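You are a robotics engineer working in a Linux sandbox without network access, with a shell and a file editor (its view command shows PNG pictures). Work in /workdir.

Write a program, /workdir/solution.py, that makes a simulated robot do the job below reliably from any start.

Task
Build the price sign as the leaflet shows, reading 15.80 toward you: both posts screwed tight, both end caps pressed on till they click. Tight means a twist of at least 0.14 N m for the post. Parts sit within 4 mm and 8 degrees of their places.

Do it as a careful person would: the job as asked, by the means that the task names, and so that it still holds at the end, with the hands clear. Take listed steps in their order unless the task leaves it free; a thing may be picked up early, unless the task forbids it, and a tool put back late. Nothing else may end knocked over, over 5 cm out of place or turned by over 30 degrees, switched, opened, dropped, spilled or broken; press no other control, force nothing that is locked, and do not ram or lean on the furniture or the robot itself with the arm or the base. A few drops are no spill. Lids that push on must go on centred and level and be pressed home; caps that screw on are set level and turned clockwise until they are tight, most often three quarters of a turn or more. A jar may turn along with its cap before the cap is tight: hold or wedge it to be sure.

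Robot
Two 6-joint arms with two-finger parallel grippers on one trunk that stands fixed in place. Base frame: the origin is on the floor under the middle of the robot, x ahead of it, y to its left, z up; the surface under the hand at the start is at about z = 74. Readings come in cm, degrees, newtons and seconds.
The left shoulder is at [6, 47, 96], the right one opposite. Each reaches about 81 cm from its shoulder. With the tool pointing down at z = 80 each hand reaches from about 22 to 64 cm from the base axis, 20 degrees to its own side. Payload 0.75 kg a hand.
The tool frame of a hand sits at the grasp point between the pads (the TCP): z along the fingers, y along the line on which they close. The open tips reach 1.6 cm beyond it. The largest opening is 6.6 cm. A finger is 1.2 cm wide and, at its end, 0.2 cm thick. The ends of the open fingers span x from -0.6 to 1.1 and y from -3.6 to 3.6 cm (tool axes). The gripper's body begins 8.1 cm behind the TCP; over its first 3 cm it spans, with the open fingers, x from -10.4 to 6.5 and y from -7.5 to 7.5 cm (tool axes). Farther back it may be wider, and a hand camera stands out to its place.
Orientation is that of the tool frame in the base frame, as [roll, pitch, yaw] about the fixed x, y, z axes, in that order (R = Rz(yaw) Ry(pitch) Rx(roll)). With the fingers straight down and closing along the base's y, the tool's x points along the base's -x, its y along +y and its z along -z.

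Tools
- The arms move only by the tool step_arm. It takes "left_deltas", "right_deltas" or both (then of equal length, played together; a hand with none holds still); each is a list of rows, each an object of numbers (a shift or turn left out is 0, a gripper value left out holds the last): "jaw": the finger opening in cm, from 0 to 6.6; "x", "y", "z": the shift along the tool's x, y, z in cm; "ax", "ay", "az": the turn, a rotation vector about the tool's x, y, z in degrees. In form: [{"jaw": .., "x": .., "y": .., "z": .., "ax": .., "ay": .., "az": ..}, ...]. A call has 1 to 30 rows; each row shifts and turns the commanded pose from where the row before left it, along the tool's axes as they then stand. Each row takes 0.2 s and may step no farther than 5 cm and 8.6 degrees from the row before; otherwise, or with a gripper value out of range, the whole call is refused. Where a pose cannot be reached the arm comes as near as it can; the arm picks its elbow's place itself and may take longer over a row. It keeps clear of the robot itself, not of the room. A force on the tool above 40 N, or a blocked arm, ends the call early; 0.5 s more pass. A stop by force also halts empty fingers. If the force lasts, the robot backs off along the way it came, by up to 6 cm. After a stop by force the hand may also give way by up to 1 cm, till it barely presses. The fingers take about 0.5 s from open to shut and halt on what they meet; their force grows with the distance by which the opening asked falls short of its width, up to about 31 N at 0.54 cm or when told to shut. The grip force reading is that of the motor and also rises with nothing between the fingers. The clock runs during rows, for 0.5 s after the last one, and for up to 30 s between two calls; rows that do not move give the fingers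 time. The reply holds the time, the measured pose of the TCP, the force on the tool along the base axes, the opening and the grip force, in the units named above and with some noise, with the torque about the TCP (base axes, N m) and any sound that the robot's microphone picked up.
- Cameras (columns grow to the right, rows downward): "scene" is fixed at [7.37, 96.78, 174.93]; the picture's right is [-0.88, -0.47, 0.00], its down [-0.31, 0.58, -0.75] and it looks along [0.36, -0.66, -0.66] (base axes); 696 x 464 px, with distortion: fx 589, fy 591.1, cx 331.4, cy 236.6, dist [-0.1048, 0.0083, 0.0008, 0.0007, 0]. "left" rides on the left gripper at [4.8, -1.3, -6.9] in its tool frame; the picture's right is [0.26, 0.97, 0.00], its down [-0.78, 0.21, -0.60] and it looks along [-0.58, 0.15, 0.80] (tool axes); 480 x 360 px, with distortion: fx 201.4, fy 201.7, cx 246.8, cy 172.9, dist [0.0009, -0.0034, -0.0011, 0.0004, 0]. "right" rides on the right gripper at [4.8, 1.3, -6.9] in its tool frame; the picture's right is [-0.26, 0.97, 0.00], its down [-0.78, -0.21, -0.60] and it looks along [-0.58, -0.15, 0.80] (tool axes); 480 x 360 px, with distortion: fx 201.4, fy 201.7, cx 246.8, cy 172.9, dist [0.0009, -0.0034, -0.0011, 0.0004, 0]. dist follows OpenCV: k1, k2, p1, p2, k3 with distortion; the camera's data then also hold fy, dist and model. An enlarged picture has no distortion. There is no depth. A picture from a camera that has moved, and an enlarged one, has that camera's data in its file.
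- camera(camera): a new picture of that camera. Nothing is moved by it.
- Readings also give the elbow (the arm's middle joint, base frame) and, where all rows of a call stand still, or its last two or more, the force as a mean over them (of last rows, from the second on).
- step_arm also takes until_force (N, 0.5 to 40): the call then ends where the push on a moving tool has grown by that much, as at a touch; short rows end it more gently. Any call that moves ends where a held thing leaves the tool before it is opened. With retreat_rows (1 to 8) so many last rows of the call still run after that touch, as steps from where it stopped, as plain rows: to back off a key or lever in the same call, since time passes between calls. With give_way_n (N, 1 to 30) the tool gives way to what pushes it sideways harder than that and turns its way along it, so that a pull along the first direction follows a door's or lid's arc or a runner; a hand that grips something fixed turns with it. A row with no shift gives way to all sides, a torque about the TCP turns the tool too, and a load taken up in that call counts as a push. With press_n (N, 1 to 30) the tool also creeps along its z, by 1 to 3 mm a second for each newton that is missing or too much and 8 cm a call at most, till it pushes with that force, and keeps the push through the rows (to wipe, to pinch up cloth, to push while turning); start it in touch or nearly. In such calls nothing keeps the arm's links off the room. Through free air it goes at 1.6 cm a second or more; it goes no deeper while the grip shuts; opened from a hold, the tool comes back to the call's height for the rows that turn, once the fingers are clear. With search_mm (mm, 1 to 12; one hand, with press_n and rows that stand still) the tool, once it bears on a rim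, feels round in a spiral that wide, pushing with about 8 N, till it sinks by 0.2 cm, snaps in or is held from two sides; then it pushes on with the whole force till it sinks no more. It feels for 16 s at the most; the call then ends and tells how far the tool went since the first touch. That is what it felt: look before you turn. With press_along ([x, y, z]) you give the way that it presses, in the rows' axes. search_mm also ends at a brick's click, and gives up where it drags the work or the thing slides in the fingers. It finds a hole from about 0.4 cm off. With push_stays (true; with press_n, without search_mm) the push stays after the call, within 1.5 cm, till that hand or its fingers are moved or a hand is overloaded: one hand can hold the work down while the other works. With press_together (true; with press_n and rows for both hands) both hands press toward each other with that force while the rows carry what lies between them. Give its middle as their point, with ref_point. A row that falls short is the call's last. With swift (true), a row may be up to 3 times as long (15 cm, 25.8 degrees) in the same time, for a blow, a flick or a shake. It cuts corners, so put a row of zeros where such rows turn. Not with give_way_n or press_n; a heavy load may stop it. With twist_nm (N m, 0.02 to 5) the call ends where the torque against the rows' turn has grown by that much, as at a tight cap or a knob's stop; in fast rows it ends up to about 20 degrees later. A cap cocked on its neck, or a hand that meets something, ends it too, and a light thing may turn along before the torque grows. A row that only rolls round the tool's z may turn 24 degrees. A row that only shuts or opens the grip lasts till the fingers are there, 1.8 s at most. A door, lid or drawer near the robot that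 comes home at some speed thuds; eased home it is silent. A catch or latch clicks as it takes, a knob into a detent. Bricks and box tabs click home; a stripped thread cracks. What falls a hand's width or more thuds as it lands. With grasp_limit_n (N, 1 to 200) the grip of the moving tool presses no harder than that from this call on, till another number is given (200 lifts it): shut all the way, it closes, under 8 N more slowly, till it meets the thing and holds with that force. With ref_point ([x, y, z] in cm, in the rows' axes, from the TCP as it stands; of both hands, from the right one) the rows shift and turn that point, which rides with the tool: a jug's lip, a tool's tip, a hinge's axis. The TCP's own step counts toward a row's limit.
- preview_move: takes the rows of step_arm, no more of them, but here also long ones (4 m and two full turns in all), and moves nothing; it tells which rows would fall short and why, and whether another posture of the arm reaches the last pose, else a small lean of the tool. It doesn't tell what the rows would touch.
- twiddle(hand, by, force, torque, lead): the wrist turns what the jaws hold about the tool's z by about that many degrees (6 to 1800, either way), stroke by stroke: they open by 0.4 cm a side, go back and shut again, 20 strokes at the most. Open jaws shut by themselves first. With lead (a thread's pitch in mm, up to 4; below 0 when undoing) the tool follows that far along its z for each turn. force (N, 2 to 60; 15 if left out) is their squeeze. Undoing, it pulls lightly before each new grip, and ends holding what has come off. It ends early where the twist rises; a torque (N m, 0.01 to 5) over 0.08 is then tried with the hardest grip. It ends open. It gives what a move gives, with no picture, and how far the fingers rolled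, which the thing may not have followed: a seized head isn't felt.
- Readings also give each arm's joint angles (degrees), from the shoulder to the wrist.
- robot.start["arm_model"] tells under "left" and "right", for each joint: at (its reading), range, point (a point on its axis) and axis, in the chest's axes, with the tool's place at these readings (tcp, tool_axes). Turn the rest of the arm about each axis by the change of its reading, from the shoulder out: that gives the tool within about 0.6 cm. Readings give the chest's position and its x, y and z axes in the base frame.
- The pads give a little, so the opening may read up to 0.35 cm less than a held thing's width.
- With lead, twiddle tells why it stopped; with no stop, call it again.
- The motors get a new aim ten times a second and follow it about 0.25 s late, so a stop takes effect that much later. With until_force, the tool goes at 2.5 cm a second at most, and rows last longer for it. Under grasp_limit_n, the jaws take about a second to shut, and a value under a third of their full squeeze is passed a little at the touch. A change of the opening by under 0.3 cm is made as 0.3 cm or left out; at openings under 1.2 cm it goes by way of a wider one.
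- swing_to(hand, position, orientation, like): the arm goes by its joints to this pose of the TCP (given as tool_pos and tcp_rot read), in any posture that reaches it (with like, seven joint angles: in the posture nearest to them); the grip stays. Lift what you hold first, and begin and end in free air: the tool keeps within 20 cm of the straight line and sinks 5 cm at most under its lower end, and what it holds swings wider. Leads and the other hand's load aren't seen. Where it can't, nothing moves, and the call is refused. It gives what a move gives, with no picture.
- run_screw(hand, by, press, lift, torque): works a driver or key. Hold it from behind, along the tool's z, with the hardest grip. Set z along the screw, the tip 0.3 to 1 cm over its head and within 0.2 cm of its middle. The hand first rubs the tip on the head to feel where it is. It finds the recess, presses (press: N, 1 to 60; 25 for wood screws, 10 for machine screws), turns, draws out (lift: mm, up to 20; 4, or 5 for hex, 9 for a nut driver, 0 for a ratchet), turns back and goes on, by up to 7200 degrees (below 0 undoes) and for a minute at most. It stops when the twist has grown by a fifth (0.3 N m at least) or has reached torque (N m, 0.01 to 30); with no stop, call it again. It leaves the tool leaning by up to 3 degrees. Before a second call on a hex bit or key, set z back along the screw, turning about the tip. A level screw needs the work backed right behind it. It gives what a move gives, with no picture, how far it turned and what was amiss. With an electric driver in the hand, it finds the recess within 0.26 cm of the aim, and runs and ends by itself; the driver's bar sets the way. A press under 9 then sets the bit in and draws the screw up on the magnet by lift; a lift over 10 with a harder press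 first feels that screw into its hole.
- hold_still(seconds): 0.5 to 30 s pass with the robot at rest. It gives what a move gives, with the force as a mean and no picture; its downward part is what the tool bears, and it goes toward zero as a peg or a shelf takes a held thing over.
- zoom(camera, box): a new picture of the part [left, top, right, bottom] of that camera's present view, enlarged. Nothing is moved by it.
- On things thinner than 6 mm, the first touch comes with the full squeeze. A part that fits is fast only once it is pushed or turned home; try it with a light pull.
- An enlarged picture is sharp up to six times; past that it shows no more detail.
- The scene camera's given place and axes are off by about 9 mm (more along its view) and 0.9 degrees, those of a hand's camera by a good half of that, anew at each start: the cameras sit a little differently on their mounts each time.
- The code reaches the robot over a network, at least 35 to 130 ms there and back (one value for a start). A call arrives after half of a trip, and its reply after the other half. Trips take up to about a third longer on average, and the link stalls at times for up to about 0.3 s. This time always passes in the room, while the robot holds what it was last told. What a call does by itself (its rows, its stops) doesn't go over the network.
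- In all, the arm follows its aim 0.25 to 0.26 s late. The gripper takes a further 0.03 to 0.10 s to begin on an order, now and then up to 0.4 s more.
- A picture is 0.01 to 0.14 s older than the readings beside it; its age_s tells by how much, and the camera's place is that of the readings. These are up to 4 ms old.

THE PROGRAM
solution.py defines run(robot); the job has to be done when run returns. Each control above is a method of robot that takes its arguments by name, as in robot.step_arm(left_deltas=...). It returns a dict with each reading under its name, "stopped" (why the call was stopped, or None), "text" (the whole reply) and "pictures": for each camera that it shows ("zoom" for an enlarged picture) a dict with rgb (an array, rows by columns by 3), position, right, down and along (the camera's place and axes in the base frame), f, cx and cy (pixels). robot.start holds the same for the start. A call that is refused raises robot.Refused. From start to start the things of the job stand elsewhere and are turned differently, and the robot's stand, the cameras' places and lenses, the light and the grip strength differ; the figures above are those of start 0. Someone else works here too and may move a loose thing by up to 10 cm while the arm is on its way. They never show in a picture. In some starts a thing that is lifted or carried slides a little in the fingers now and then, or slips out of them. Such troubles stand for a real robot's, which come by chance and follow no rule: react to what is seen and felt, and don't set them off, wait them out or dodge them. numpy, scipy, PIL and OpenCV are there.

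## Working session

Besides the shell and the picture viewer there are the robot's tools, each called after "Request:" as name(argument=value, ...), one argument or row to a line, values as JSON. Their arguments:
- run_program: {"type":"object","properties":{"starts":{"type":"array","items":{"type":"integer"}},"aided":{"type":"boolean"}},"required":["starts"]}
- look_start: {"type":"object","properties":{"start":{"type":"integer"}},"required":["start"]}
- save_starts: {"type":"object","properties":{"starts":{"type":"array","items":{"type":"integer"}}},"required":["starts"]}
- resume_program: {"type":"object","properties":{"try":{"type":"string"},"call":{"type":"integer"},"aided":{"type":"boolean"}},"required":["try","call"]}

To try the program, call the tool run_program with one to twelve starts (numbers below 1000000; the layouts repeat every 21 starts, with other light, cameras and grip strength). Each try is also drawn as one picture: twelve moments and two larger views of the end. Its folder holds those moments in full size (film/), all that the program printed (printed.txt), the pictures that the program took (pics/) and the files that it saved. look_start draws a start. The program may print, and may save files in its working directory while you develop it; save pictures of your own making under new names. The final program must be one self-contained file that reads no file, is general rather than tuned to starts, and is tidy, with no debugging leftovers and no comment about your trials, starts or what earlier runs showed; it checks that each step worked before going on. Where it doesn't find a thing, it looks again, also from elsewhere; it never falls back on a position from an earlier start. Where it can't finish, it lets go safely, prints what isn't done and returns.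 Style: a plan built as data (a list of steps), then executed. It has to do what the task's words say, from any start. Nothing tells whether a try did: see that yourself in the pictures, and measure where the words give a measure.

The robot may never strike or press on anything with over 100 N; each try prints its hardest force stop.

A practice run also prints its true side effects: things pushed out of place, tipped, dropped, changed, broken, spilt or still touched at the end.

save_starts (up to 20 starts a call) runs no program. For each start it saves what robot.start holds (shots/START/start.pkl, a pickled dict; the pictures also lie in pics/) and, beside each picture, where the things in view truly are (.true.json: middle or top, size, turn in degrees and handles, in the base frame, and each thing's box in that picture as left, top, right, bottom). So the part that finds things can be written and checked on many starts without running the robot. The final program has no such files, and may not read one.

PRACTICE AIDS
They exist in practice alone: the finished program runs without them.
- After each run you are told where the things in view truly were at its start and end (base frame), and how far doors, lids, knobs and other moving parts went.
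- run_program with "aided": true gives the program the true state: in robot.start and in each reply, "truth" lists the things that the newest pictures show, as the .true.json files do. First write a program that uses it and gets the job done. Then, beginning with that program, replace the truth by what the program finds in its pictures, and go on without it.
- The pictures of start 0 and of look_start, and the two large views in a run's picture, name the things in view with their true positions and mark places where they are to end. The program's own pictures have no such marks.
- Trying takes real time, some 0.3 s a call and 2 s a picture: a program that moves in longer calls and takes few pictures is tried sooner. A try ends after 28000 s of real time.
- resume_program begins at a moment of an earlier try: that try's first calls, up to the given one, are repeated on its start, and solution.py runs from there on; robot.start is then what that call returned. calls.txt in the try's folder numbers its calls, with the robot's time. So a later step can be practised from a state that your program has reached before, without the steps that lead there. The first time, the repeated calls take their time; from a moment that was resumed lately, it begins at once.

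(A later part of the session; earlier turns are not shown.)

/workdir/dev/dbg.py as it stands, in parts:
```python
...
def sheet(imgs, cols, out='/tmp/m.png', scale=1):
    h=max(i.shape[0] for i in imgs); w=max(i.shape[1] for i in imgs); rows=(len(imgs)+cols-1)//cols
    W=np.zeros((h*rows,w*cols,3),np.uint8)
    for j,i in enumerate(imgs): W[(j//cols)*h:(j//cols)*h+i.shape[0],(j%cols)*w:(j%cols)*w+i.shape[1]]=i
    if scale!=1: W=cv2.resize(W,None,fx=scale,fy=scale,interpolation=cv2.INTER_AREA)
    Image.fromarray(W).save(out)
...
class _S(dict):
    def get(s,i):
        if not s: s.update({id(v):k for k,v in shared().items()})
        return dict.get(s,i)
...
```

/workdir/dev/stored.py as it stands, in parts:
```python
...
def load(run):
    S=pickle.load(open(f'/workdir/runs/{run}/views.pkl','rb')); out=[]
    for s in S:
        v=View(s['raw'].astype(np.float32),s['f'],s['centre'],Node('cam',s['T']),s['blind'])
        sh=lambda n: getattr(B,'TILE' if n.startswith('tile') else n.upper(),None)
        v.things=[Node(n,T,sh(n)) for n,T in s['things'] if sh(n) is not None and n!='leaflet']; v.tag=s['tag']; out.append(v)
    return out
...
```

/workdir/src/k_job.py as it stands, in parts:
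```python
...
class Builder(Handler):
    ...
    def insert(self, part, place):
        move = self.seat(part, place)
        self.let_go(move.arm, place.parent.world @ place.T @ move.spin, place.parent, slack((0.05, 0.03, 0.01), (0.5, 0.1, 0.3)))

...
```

```bash
cd /workdir/runs/017*; python3 - <<'EOF'
import sys; sys.path.insert(0,'/workdir/dev')
from dbg import *
import glob,json
fs=sorted(glob.glob('pics/*_zoom.png'))
sc=[f for f in fs if json.load(open(f[:-4]+'.json')).get('f',0)>1500]; print(sc)
a=np.array(Image.open(sc[0]).convert('RGB')); b=np.array(Image.open('v/102.jpg'))
os.remove('/tmp/m.png'); sheet([((a/255.)**0.55*255).astype(np.uint8),b],2)
EOF
```

```text
['pics/418_zoom.png']
```

View /tmp/m.png

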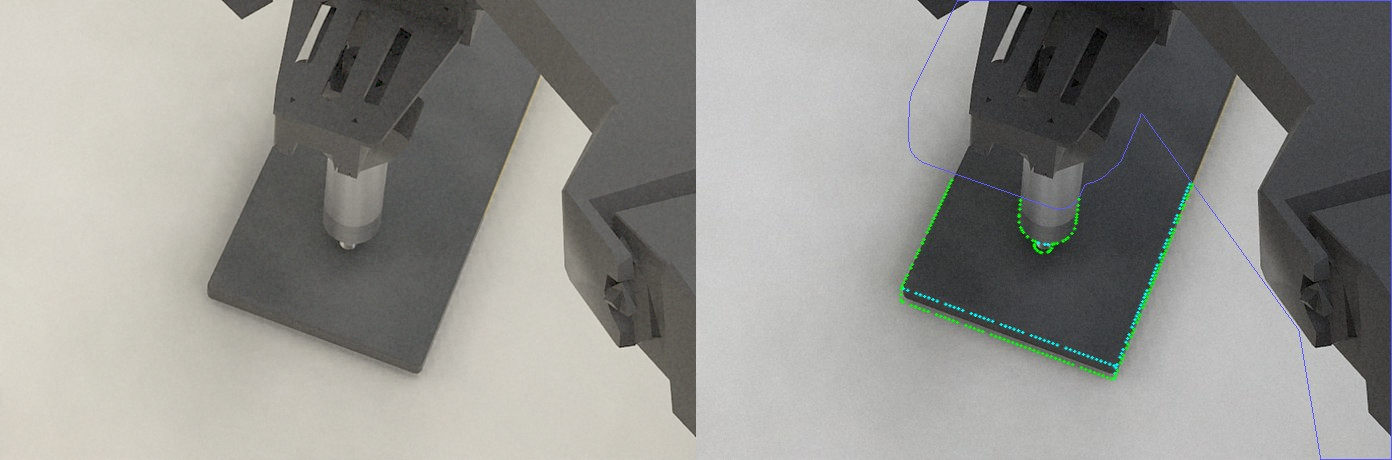

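```bash
cd /workdir; wc -l src/*.py dev/*.py; cat src/a_geometry.py src/b_shapes.py
```

```text
   104 src/a_geometry.py
   168 src/b_shapes.py
    90 src/c_kinematics.py
   127 src/d_belief.py
   222 src/e_vision.py
   162 src/f_arm.py
   183 src/g_cell.py
   172 src/h_grasps.py
   212 src/j_skills.py
   113 src/k_job.py
    72 dev/arm0.py
    88 dev/dbg.py
    24 dev/draw.py
    23 dev/drive.py
    55 dev/exp.py
     4 dev/fake.py
    67 dev/kin.py
    15 dev/layouts.py
    22 dev/models.py
    12 dev/mont.py
     9 dev/plot.py
    18 dev/sol_stage.py
    24 dev/stored.py
    47 dev/t_cal.py
    29 dev/t_cal2.py
     7 dev/t_f.py
    20 dev/t_fk.py
    15 dev/t_fric.py
    18 dev/t_g.py
    35 dev/t_geo.py
    30 dev/t_lag.py
    19 dev/t_lag2.py
    30 dev/t_plan.py
    12 dev/t_pull.py
    60 dev/t_tip.py
    18 dev/t_tip2.py
    40 dev/t_tip3.py
    12 dev/t_tip4.py
   336 dev/vis.py
  2714 total
"""Builds the price sign: posts, frame, price tiles, top rail, end caps and offer card.

Every part has a model that is fitted to the edges in the cameras' pictures. One Kalman filter holds the
poses of the parts together with the errors of the arms and cameras, so each picture also calibrates the
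robot. Lengths are in cm, angles in degrees unless a comment says otherwise.
"""
import itertools
from collections import namedtuple

import cv2
import numpy as np
from scipy.spatial.transform import Rotation

TABLE = 74.0
X, Y, Z = np.eye(3)


class Trouble(Exception):
    """A step did not come out as it should."""


# ---------------------------------------------------------------- geometry

def unit(v):
    v = np.asarray(v, float)
    return v / (np.linalg.norm(v, axis=-1, keepdims=True) + 1e-12)


def soft(x, lo, hi):
    return np.clip((x - lo) / (hi - lo), 0, 1)


def skew(v):
    return np.array([[0.0, -v[2], v[1]], [v[2], 0.0, -v[0]], [-v[1], v[0], 0.0]])


def pose(p=(0, 0, 0), R=np.eye(3)):
    p, R = np.asarray(p, float), np.asarray(R, float)
    T = np.zeros(np.broadcast_shapes(p.shape[:-1], R.shape[:-2]) + (4, 4))
    T[..., :3, :3], T[..., :3, 3], T[..., 3, 3] = R, p, 1
    return T


def turn(axis, degrees):
    """The pose turned about an axis through the origin; degrees may be an array."""
    a, K = np.radians(degrees)[..., None, None], skew(unit(axis))
    return pose(R=np.eye(3) + np.sin(a) * K + (1 - np.cos(a)) * (K @ K))


def inv(T):
    R = np.swapaxes(T[..., :3, :3], -1, -2)
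    return pose(-(R @ T[..., :3, 3:])[..., 0], R)


def apply(T, P):
    return np.asarray(P, float) @ T[:3, :3].T + T[:3, 3]


def twist(T):
    """A pose as a shift and a rotation vector in radians."""
    return np.r_[T[:3, 3], Rotation.from_matrix(T[:3, :3]).as_rotvec()]


def untwist(v):
    return pose(v[:3], Rotation.from_rotvec(v[3:]).as_matrix())


def adjoint(T):
    R = T[:3, :3]
    return np.block([[R, skew(T[:3, 3]) @ R], [np.zeros((3, 3)), R]])


def apart(A, B):
    """The distance and the angle between two poses."""
    v = twist(inv(A) @ B)
    return np.linalg.norm(v[:3]), np.degrees(np.linalg.norm(v[3:]))


def between(A, B, shares):
    v = twist(inv(A) @ B)
    return np.array([A @ untwist(v * s) for s in shares])


def angle(a, b):
    return np.degrees(np.arccos(np.clip((unit(a) * unit(b)).sum(-1), -1, 1)))


def heading(T):
    return np.degrees(np.arctan2(T[..., 1, 0], T[..., 0, 0]))


def aligning(a, b):
    """The least turn that takes direction a to direction b."""
    axis = np.cross(a, b)
    return turn(axis if np.linalg.norm(axis) > 1e-9 else np.cross(a, (0.6, 0.48, 0.64)), angle(a, b))


def about(point, T):
    return pose(point) @ T @ pose(-np.asarray(point, float))


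def slack(cm=0, degrees=0):
    """How far a pose may be off, along and about its own axes."""
    return np.r_[np.broadcast_to(cm, 3), np.radians(np.broadcast_to(degrees, 3))].astype(float)
from a_geometry import *
# ---------------------------------------------------------------- shapes

def slab(length, width, z0, z1, x=0.0, y=0.0):
    ends = (x - length / 2, x + length / 2, y - width / 2, y + width / 2)
    return (*ends, z0), (*ends, z1)


def pocket(length, width, wall, z0, z1, x=0.0, y=0.0):
    return ([slab(length + 2 * wall, wall, z0, z1, x, y + s * (width + wall) / 2) for s in (-1, 1)]
            + [slab(wall, width, z0, z1, x + s * (length + wall) / 2, y) for s in (-1, 1)])


class Shape:
    """A body of one colour, made of blocks, turned pieces and the rims of holes.

    A block lies between two level rectangles (x0, x1, y0, y1, z), a turned piece is (x, y, [(z, radius), ...])
    and a hole is (x, y, z, radius, +1 or -1 for the side it opens to). Bulk, if given, is a coarser list of
    blocks for collision checks.
    """

    def __init__(self, colour, blocks=(), lathes=(), holes=(), bulk=None, step=0.2):
        self.colour, self.lathes = colour, lathes
        self.rods = np.array([(x, y, z0, z1, (r0 + r1) / 2) for x, y, outline in lathes
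                              for (z0, r0), (z1, r1) in zip(outline, outline[1:]) if z1 > z0]).reshape(-1, 5)
        corners = [self.corners(block) for block in blocks]
        self.planes = np.array([self.faces(c) for c in corners]).reshape(-1, 6, 4)
        rings = [[self.ring(x, y, z, r, 20) for z, r in outline] for x, y, outline in lathes]
        self.hulls = [c.reshape(8, 3) for c in corners] + [np.vstack(pair) for r in rings for pair in zip(r, r[1:])]
        points = np.vstack(self.hulls)
        self.low, self.high = points.min(0), points.max(0)
        self.middle = (self.low + self.high) / 2
        self.box = np.array(list(itertools.product(*zip(self.low, self.high))))
        solid = [self.corners(block).reshape(8, 3) for block in bulk or blocks]
        self.solids = np.array([np.r_[(c.min(0) + c.max(0)) / 2, np.ptp(c, axis=0) / 2, 0] for c in solid]
                               + [(x, y, (z0 + z1) / 2, 0, 0, (z1 - z0) / 2, r) for x, y, z0, z1, r in self.rods])
        self.edges = self.trace(corners, holes, step)
        skin = np.vstack([self.edges[:, :3]] + [self.ring(x, y, z, r, 12) for x, y, z0, z1, r in self.rods
                                                for z in np.arange(z0 + 1, z1, 1.0)])
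        self.skin, self.footing = (skin[np.unique(np.round(skin / size), axis=0, return_index=True)[1]] for size in (0.9, 2.2))

    @staticmethod
    def corners(block):
        return np.array([[[(r[i], r[2 + j], r[4]) for r in block] for j in (0, 1)] for i in (0, 1)], float)

    @staticmethod
    def ring(x, y, z, r, count):
        a = np.linspace(0, 2 * np.pi, count, endpoint=False)
        return np.c_[x + r * np.cos(a), y + r * np.sin(a), np.full(count, z)]

    @staticmethod
    def faces(c):
        planes = []
        for axis, side in itertools.product(range(3), (0, 1)):
            f = c.take(side, axis)
            n = unit(np.cross(f[1, 1] - f[0, 0], f[1, 0] - f[0, 1]))
            n *= np.sign(n @ (f.mean((0, 1)) - c.mean((0, 1, 2))))
            planes.append(np.r_[n, n @ f[0, 0]])
        return planes

    def trace(self, corners, holes, step):
        """Points on the edges: place, tangent, the normals of the two faces, and whether the edge is a crease."""
        straight, curved = [], []
        for c, planes in zip(corners, self.planes):
            for k, si, sj in itertools.product(range(3), (0, 1), (0, 1)):
                i, j = [a for a in range(3) if a != k]
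                a, b = np.moveaxis(c, k, 2)[si, sj]
                n = max(2, int(np.linalg.norm(b - a) / step))
                rest = np.r_[unit(b - a), planes[2 * i + si, :3], planes[2 * j + sj, :3]]
                straight += [np.r_[a + (b - a) * (m + 0.5) / n, rest] for m in range(n)]
        for x, y, outline in self.lathes:
            closed = [(outline[0][0], 0), *outline, (outline[-1][0], 0)]
            for (z0, r0), (z, r), (z1, r1) in zip(closed, closed[1:], closed[2:]):
                for u in self.ring(0, 0, 0, 1, max(16, int(r * 9 / step))):
                    curved.append(np.r_[(x, y, z) + r * u, np.cross(Z, u),
                                        unit(u * (z - z0) - Z * (r - r0)), unit(u * (z1 - z) - Z * (r1 - r))])
        E = np.array(straight + curved)
        around = [self.inside(E[:, :3] + 0.02 * (a * E[:, 6:9] + b * E[:, 9:])) for a, b in ((1, -1), (-1, 1), (1, 1))]
        filled = np.sum(around, axis=0)
        real = (filled == 2) | np.where(np.arange(len(E)) < len(straight), filled == 0, ~around[2])
        rims = [np.r_[(x, y, z) + r * u, np.cross(Z, u), s * Z, s * Z, 2]
                for x, y, z, r, s in holes for u in self.ring(0, 0, 0, 1, 24)]
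        return np.vstack([np.c_[E, filled == 2][real]] + rims)

    def inside(self, P):
        hit = (np.einsum('pi,bfi->pbf', P, self.planes[..., :3]) < self.planes[..., 3]).all(2).any(1)
        for x, y, z0, z1, r in self.rods:
            hit |= (np.hypot(P[:, 0] - x, P[:, 1] - y) < r) & (P[:, 2] > z0) & (P[:, 2] < z1)
        return hit

    def distance(self, P):
        """Signed distance of points from the body's bulk."""
        d = np.abs(P[:, None] - self.solids[:, :3]) - self.solids[:, 3:6]
        flat = (np.linalg.norm(np.maximum(d[..., :2], 0), axis=2) + np.minimum(d[..., :2].max(2), 0) - self.solids[:, 6])
        d = np.stack([flat, d[..., 2]])
        return (np.linalg.norm(np.maximum(d, 0), axis=0) + np.minimum(d.max(0), 0)).min(1)

    def first_hit(self, c, D, shrink=0.0):
        """For rays c + t D: the least t at which they meet the body."""
        D = np.where(np.abs(D) < 1e-9, 1e-9, D)
        a, b = (self.low - c) / D, (self.high - c) / D
        near = np.minimum(a, b).max(1) < np.maximum(a, b).min(1)
        out, D = np.full(len(D), np.inf), D[near]
        if not len(D):
            return out
        normals = self.planes[..., :3].reshape(-1, 3)
        rate = (D @ normals.T + 1e-12).reshape(len(D), -1, 6)
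        t = (self.planes[..., 3] - shrink - self.planes[..., :3] @ c) / rate
        spans = [(np.where(rate < 0, t, -np.inf).max(2), np.where(rate > 0, t, np.inf).min(2))]
        for x, y, z0, z1, r in self.rods:
            o = c[:2] - (x, y)
            A, B = (D[:, :2] ** 2).sum(1), D[:, :2] @ o
            s = np.sqrt(np.maximum(B * B - A * (o @ o - (r - 2 * shrink) ** 2), 0))
            a, b = (z0 + shrink - c[2]) / D[:, 2], (z1 - shrink - c[2]) / D[:, 2]
            spans.append((np.maximum((-B - s) / A, np.minimum(a, b))[:, None],
                          np.minimum((-B + s) / A, np.maximum(a, b))[:, None]))
        enter, leave = (np.hstack(ends) for ends in zip(*spans))
        out[near] = np.where((enter < leave) & (enter > 0), enter, np.inf).min(1)
        return out

    def seen_from(self, c):
        """The edge points that face a camera at c: place, tangent, outward direction, whether on the outline."""
        E = self.edges
        to = unit(c - E[:, :3])
        f1, f2 = (to * E[:, 6:9]).sum(1), (to * E[:, 9:12]).sum(1)
        outline = (np.minimum(f1, f2) < 0) & (E[:, 12] == 0)
        out = [np.c_[E[:, :6], E[:, 6:9] + E[:, 9:12], outline][(np.maximum(f1, f2) > 0.05) | (E[:, 12] == 1)]]
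        for x, y, profile in self.lathes:
            far, bearing = np.hypot(c[0] - x, c[1] - y) + 1e-6, np.arctan2(c[1] - y, c[0] - x)
            for (z0, r0), (z1, r1) in zip(profile, profile[1:]):
                k = (r0 + (r1 - r0) / (z1 - z0) * (c[2] - z0)) / far if z1 - z0 > 0.15 else 1
                for a in (bearing + np.arccos(k), bearing - np.arccos(k)) if abs(k) < 1 else ():
                    u = np.array([np.cos(a), np.sin(a), 0])
                    p0, p1 = (x, y, z0) + r0 * u, (x, y, z1) + r1 * u
                    n = max(2, int((z1 - z0) / 0.12))
                    places = p0 + (np.arange(n)[:, None] + 0.5) / n * (p1 - p0)
                    out.append(np.c_[places, np.tile(np.r_[unit(p1 - p0), u, 1], (n, 1))])
        return np.vstack(out)


# A part's own axes: x along the reading direction, z up, the origin in the middle of its underside.
STUD_X, PIN_X = 9.0, 13.5
BASE_TOP, POST_TOP, BEAM_TOP, POCKET_TOP, UPRIGHT_TOP, RAIL_TOP = 1.2, 8.0, 2.0, 4.0, 8.4, 1.4
RACK_SLOTS = [(x, y) for y in (-3.5, 3.5) for x in (-8.1, -2.7, 2.7, 8.1)]
SLOT_X = [-6.22 + 4.18 * i for i in range(5)]
RACK_TOP, STAND_TOP = 0.5, 0.4

BASE = Shape('black', [slab(27, 10, 0, BASE_TOP)])
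STUD = Shape('metal', lathes=[(0, 0, [(0, 0.4), (1.15, 0.4), (1.3, 0.28)])], step=0.1)
POST = Shape('metal', lathes=[(0, 0, [(0, 1.25), (POST_TOP, 1.25), (POST_TOP, 0.6), (9.3, 0.6), (9.6, 0.4)])],
             holes=[(0, 0, 0, 0.45, -1)])
CAP = Shape('black', lathes=[(0, 0, [(0, 1.1), (1.8, 1.1), (2.2, 0.65)])], step=0.12)
TILE = Shape('yellow', [slab(3.6, 1.0, 0, 6.2)])
CARD = Shape('white', [slab(18, 0.5, 0, 7.5)])
STAND = Shape('grey', [slab(15, 3.6, 0, STAND_TOP)] + [slab(11, 0.6, STAND_TOP, 2.0, y=s * 0.65) for s in (-1, 1)])
RACK = Shape('grey', [slab(23.2, 10.8, 0, RACK_TOP)]
             + [b for x, y in RACK_SLOTS for b in pocket(3.8, 1.2, 0.25, RACK_TOP, 1.7, x, y)],
             bulk=[slab(23.2, 10.8, 0, RACK_TOP)] + [slab(20.6, 1.7, 0, 1.7, y=y) for y in (-3.5, 3.5)], step=0.3)
FRAME = Shape('red', [slab(29, 2.8, 0, BEAM_TOP), slab(3.6, 1.0, BEAM_TOP, 8.2, -10.45)]
              + [slab(1.6, 2.4, BEAM_TOP, UPRIGHT_TOP, s * PIN_X) for s in (-1, 1)]
              + [slab(21.0, 0.22, BEAM_TOP, POCKET_TOP, SLOT_X[2], s * 0.74) for s in (-1, 1)]
              + [slab(0.36, 1.26, BEAM_TOP, POCKET_TOP, x + 2.09) for x in SLOT_X[:4]]
              + [slab(0.18, 1.26, BEAM_TOP, POCKET_TOP, SLOT_X[2] + s * 10.41) for s in (-1, 1)],
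              lathes=[(s * PIN_X, 0, [(UPRIGHT_TOP, 0.4), (10.7, 0.4), (11.1, 0.22)]) for s in (-1, 1)])
RAIL = Shape('red', [slab(29.4, 2.8, 0, RAIL_TOP)] + pocket(18.4, 0.8, 0.25, RAIL_TOP, 2.8),
             holes=[(s * PIN_X, 0, RAIL_TOP, 0.47, 1) for s in (-1, 1)])
LEAFLET = Shape('white', [((-21, 21, 0, 0.4, 0), (-21, 21, 15.1, 15.5, 26.3))], step=0.5,
                bulk=[slab(42, 19 - y, 0, (y + 1.5) * 1.74, y=(19 + y) / 2) for y in np.arange(0, 15, 1.5)])
```

```bash
cd /workdir; cat src/c_kinematics.py src/d_belief.py
```

```text
from b_shapes import *
# ---------------------------------------------------------------- the arms' kinematics and bulk

UPPER_ARM, FOREARM, HAND = np.array([5.955, 0, 30.0]), 30.0, 19.98
LEAST, MOST = np.array([-120, -80, 20, -150, 12, -170]), np.array([120, 68, 155, 150, 122, 170])
DOWN = turn(Y, 180)
TIP = np.array([0.3, 0, 1.6])
OPEN = 6.6
# Sections of a finger: x from and to, inner and outer face beyond half the opening, z.
FINGER = np.array([(-2.2, 2.0, 0.7, 2.8, -7.3), (-2.85, 2.9, 0.6, 2.75, -5.2), (-2.36, 1.92, 0.47, 2.5, -3.7),
                   (-1.8, 1.68, 0.37, 2.1, -2.6), (-0.93, 1.25, 0.2, 1.13, -0.6), (-0.18, 0.8, 0.0, 0.15, 1.6)])
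PALM = Shape('black', [slab(5.2, 15.2, -9.9, -7.3, 0.3), slab(5.3, 4.8, -20, -9.9, -0.6), slab(7.8, 4.8, -13.8, -9.7, -7.8)])
LIMB = Shape('black', lathes=[(0, 0, [(-3, 4.2), (32, 4.2)])], step=2)
PEDESTAL = Shape('black', lathes=[(0, 0, [(-22, 9), (3, 9)])], step=2)


def finger_shape(side, sections):
    rows = [(x0, x1, *sorted((side * a, side * b)), z) for x0, x1, a, b, z in sections]
    return Shape('black', list(zip(rows, rows[1:])), step=0.08)


def hand_spheres(jaw):
    """Spheres (x, y, z, radius) that cover the gripper, with a margin that grows away from the tips."""
    spheres = [(x, y, -8.6, 2.0) for x in (-1, 1.6) for y in np.linspace(-6.3, 6.3, 7)]
    spheres += [(5.2, 0, -8.2, 2.6), (-1.3, 0, -11.5, 3.8), (-5.5, 0, -12, 2.8), (-9.3, -0.9, -11.7, 2.8),
                (-9.3, 0.9, -11.7, 2.8), (0, 0, -15, 3.8)]
    for z in (1.6, 1.0, 0.3, -0.5, -1.4, -2.3, -3.2, -4.2, -5.2, -6.4):
        x0, x1, inner, outer = (np.interp(z, FINGER[:, 4], FINGER[:, k]) for k in range(4))
        spheres += [(x, side * (jaw / 2 + u), z, 0.12 + 0.05 * (1.6 - z)) for side in (-1, 1)
                    for u in (inner, outer) for x in np.linspace(x0, x1, 2 if z > 0 else 3)]
    return np.array(spheres)


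class Chain:
    """The joints of one arm. Angles and poses may be arrays of them."""

    def __init__(self, side):
        self.sign = 1 if side == 'left' else -1
        self.shoulder = np.array([6.0, 47.0 * self.sign, 96.0])
        self.sense = np.array([-self.sign, 1, 1, -self.sign, 1, -self.sign])

    def frames(self, q):
        """The poses of the upper arm, the forearm, the wrist and the tool."""
        a = np.moveaxis(q * self.sense, -1, 0)
        upper = pose(self.shoulder) @ turn(Z, a[0]) @ turn(Y, a[1])
        fore = upper @ pose(UPPER_ARM) @ turn(Y, a[2])
        wrist = fore @ pose(FOREARM * Z) @ turn(Z, a[3]) @ turn(Y, a[4])
        return upper, fore, wrist, wrist @ pose(HAND * Z) @ turn(Z, a[5])

    def tool(self, q):
        return self.frames(q)[3]

    def screws(self, q):
        """The tool's twist in the base frame for each degree of each joint."""
        upper, fore, wrist, _ = self.frames(q)
        axes = np.array([Z, upper[:3, 1], upper[:3, 1], fore[:3, 2], wrist[:3, 1], wrist[:3, 2]]) * self.sense[:, None]
        points = np.array([upper[:3, 3]] * 2 + [fore[:3, 3]] + [wrist[:3, 3]] * 3)
        return np.radians(np.c_[np.cross(points, axes), axes].T)

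    def loads(self, q):
        """Roughly the torques, in N m, with which gravity turns the joints."""
        upper, fore, hand = (np.sin(np.radians(a)) for a in (q[..., 1] + 11, q[..., 1] + q[..., 2], self.pitch(q)))
        out = np.zeros(np.shape(q))
        out[..., 2] = 4.3 * fore + 0.9 * hand
        out[..., 1] = 7.3 * upper + out[..., 2]
        out[..., 4] = 0.9 * hand
        return out

    @staticmethod
    def pitch(q):
        return q[..., 1] + q[..., 2] + q[..., 4] * np.cos(np.radians(q[..., 3]))

    def solve(self, T):
        """The joint angles for a pose of the tool; not a number where it is too far."""
        w = T[..., :3, 3] - HAND * T[..., :3, 2] - self.shoulder
        upper, lean = np.linalg.norm(UPPER_ARM), np.arctan2(UPPER_ARM[0], UPPER_ARM[2])
        c = ((w ** 2).sum(-1) - upper ** 2 - FOREARM ** 2) / (2 * upper * FOREARM)
        bend = np.arccos(np.where(np.abs(c) <= 1, c, np.nan))
        rise = np.arctan2(np.hypot(w[..., 0], w[..., 1]), w[..., 2])
        a = np.degrees([np.arctan2(w[..., 1], w[..., 0]),
                        rise - np.arctan2(FOREARM * np.sin(bend), upper + FOREARM * np.cos(bend)) - lean, bend + lean])
        M = turn(Y, -a[1] - a[2]) @ turn(Z, -a[0]) @ T
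        b = np.degrees([np.arctan2(M[..., 1, 2], M[..., 0, 2]), np.arccos(np.clip(M[..., 2, 2], -1, 1)),
                        np.arctan2(M[..., 2, 1], -M[..., 2, 0])])
        return np.stack([*a, *b], -1) * self.sense


def joint_room(q):
    """How far the nearest joint is from the end of its working range; negative beyond it."""
    return np.nan_to_num(np.minimum(q - LEAST, MOST - q).min(-1), nan=-99.0)
from c_kinematics import *
# ---------------------------------------------------------------- what is believed of the world

class Node:
    """A pose, in the base frame or on another node, with or without a shape."""

    def __init__(self, name, T=np.eye(4), shape=None, parent=None):
        self.name, self.T, self.shape, self.parent, self.slot = name, T, shape, parent, None

    @property
    def world(self):
        return self.T if self.parent is None else self.parent.world @ self.T

    @property
    def at(self):
        return self.world[:3, 3]

    @property
    def middle(self):
        return apply(self.world, self.shape.middle)

    def rides_on(self, other):
        return self is other or self.parent is not None and self.parent.rides_on(other)

    def own_rates(self):
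        return adjoint(self.world)

    def shift(self, step):
        self.T = self.T @ untwist(step)


class Linkage(Node):
    """The end of an arm: its joint readings, corrected for each joint's offset and its sag under load."""

    def __init__(self, chain, parent):
        super().__init__('linkage', parent=parent)
        self.chain, self.errors, self.q = chain, np.zeros(12), np.zeros(6)

    def error_at(self, q):
        return self.errors[:6] + self.errors[6:] * self.chain.loads(q)

    def read(self, q):
        self.q = q
        self.T = pose(-self.chain.shoulder) @ self.chain.tool(q + self.error_at(q))

    def own_rates(self):
        screws = adjoint(self.parent.world @ pose(-self.chain.shoulder)) @ self.chain.screws(self.q)
        return np.c_[screws, screws * self.chain.loads(self.q)]

    def shift(self, step):
        self.errors = self.errors + step
        self.read(self.q)


class Belief:
    """The joint covariance of the nodes' errors."""

    def __init__(self):
        self.cov, self.nodes = np.zeros((0, 0)), []

    def add(self, node, spread):
        node.slot = slice(len(self.cov), len(self.cov) + len(spread))
        self.cov = np.pad(self.cov, (0, len(spread)))
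        self.nodes.append(node)
        self.loosen(node, spread)
        return node

    def loosen(self, node, spread, axes=None):
        """Lets a node be off by more, along the given axes (a pose in the base frame) or its own."""
        A = np.diag(spread) if axes is None else adjoint(inv(node.world) @ axes) * spread
        self.cov[node.slot, node.slot] += A @ A.T

    def fade(self, node, share):
        self.cov[node.slot] *= share
        self.cov[:, node.slot] *= share

    def pin(self, node, T, parent, spread, axes=None):
        """Sets a node's pose anew and forgets what was known of it."""
        node.T, node.parent = T, parent
        self.fade(node, 0.0)
        self.loosen(node, spread, axes)

    def rates(self, node):
        """How a node's pose changes with the errors, as twists in the base frame."""
        D = np.zeros((6, len(self.cov)))
        while node is not None:
            if node.slot:
                D[:, node.slot] = node.own_rates()
            node = node.parent
        return D

    def relative(self, node, other):
        return adjoint(inv(node.world)) @ (self.rates(node) - self.rates(other))

    def doubt(self, node, other):
        """The standard deviations of a node's pose against another's."""
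        D = self.relative(node, other)
        return np.sqrt(np.abs(np.diag(D @ self.cov @ D.T)))

    def attach(self, node, parent):
        """Lets a node ride on another from now on."""
        F = np.eye(len(self.cov))
        F[node.slot] = self.relative(node, parent)
        self.cov = F @ self.cov @ F.T
        node.T, node.parent = node.world if parent is None else inv(parent.world) @ node.world, parent

    def constrain(self, node, other, T, axes, spread):
        """Takes in that a node has the pose T, to within spread along the given axes, against another node."""
        used = np.isfinite(spread)
        A = adjoint(inv(axes) @ node.world)
        H, miss = (A @ self.relative(node, other))[used], (A @ twist(inv(node.world) @ T))[used]
        gain = self.cov @ H.T @ np.linalg.inv(H @ self.cov @ H.T + np.diag(spread[used] ** 2))
        self.correct(gain @ miss)
        self.cov = self.cov - gain @ H @ self.cov

    def correct(self, step):
        for node in self.nodes:
            if np.abs(step[node.slot]).max() > 1e-7:
                node.shift(step[node.slot])

    def save(self):
        return self.cov.copy(), [(node, dict(vars(node))) for node in self.nodes]

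    def restore(self, saved):
        self.cov = saved[0].copy()
        for node, values in saved[1]:
            vars(node).update(values)
```

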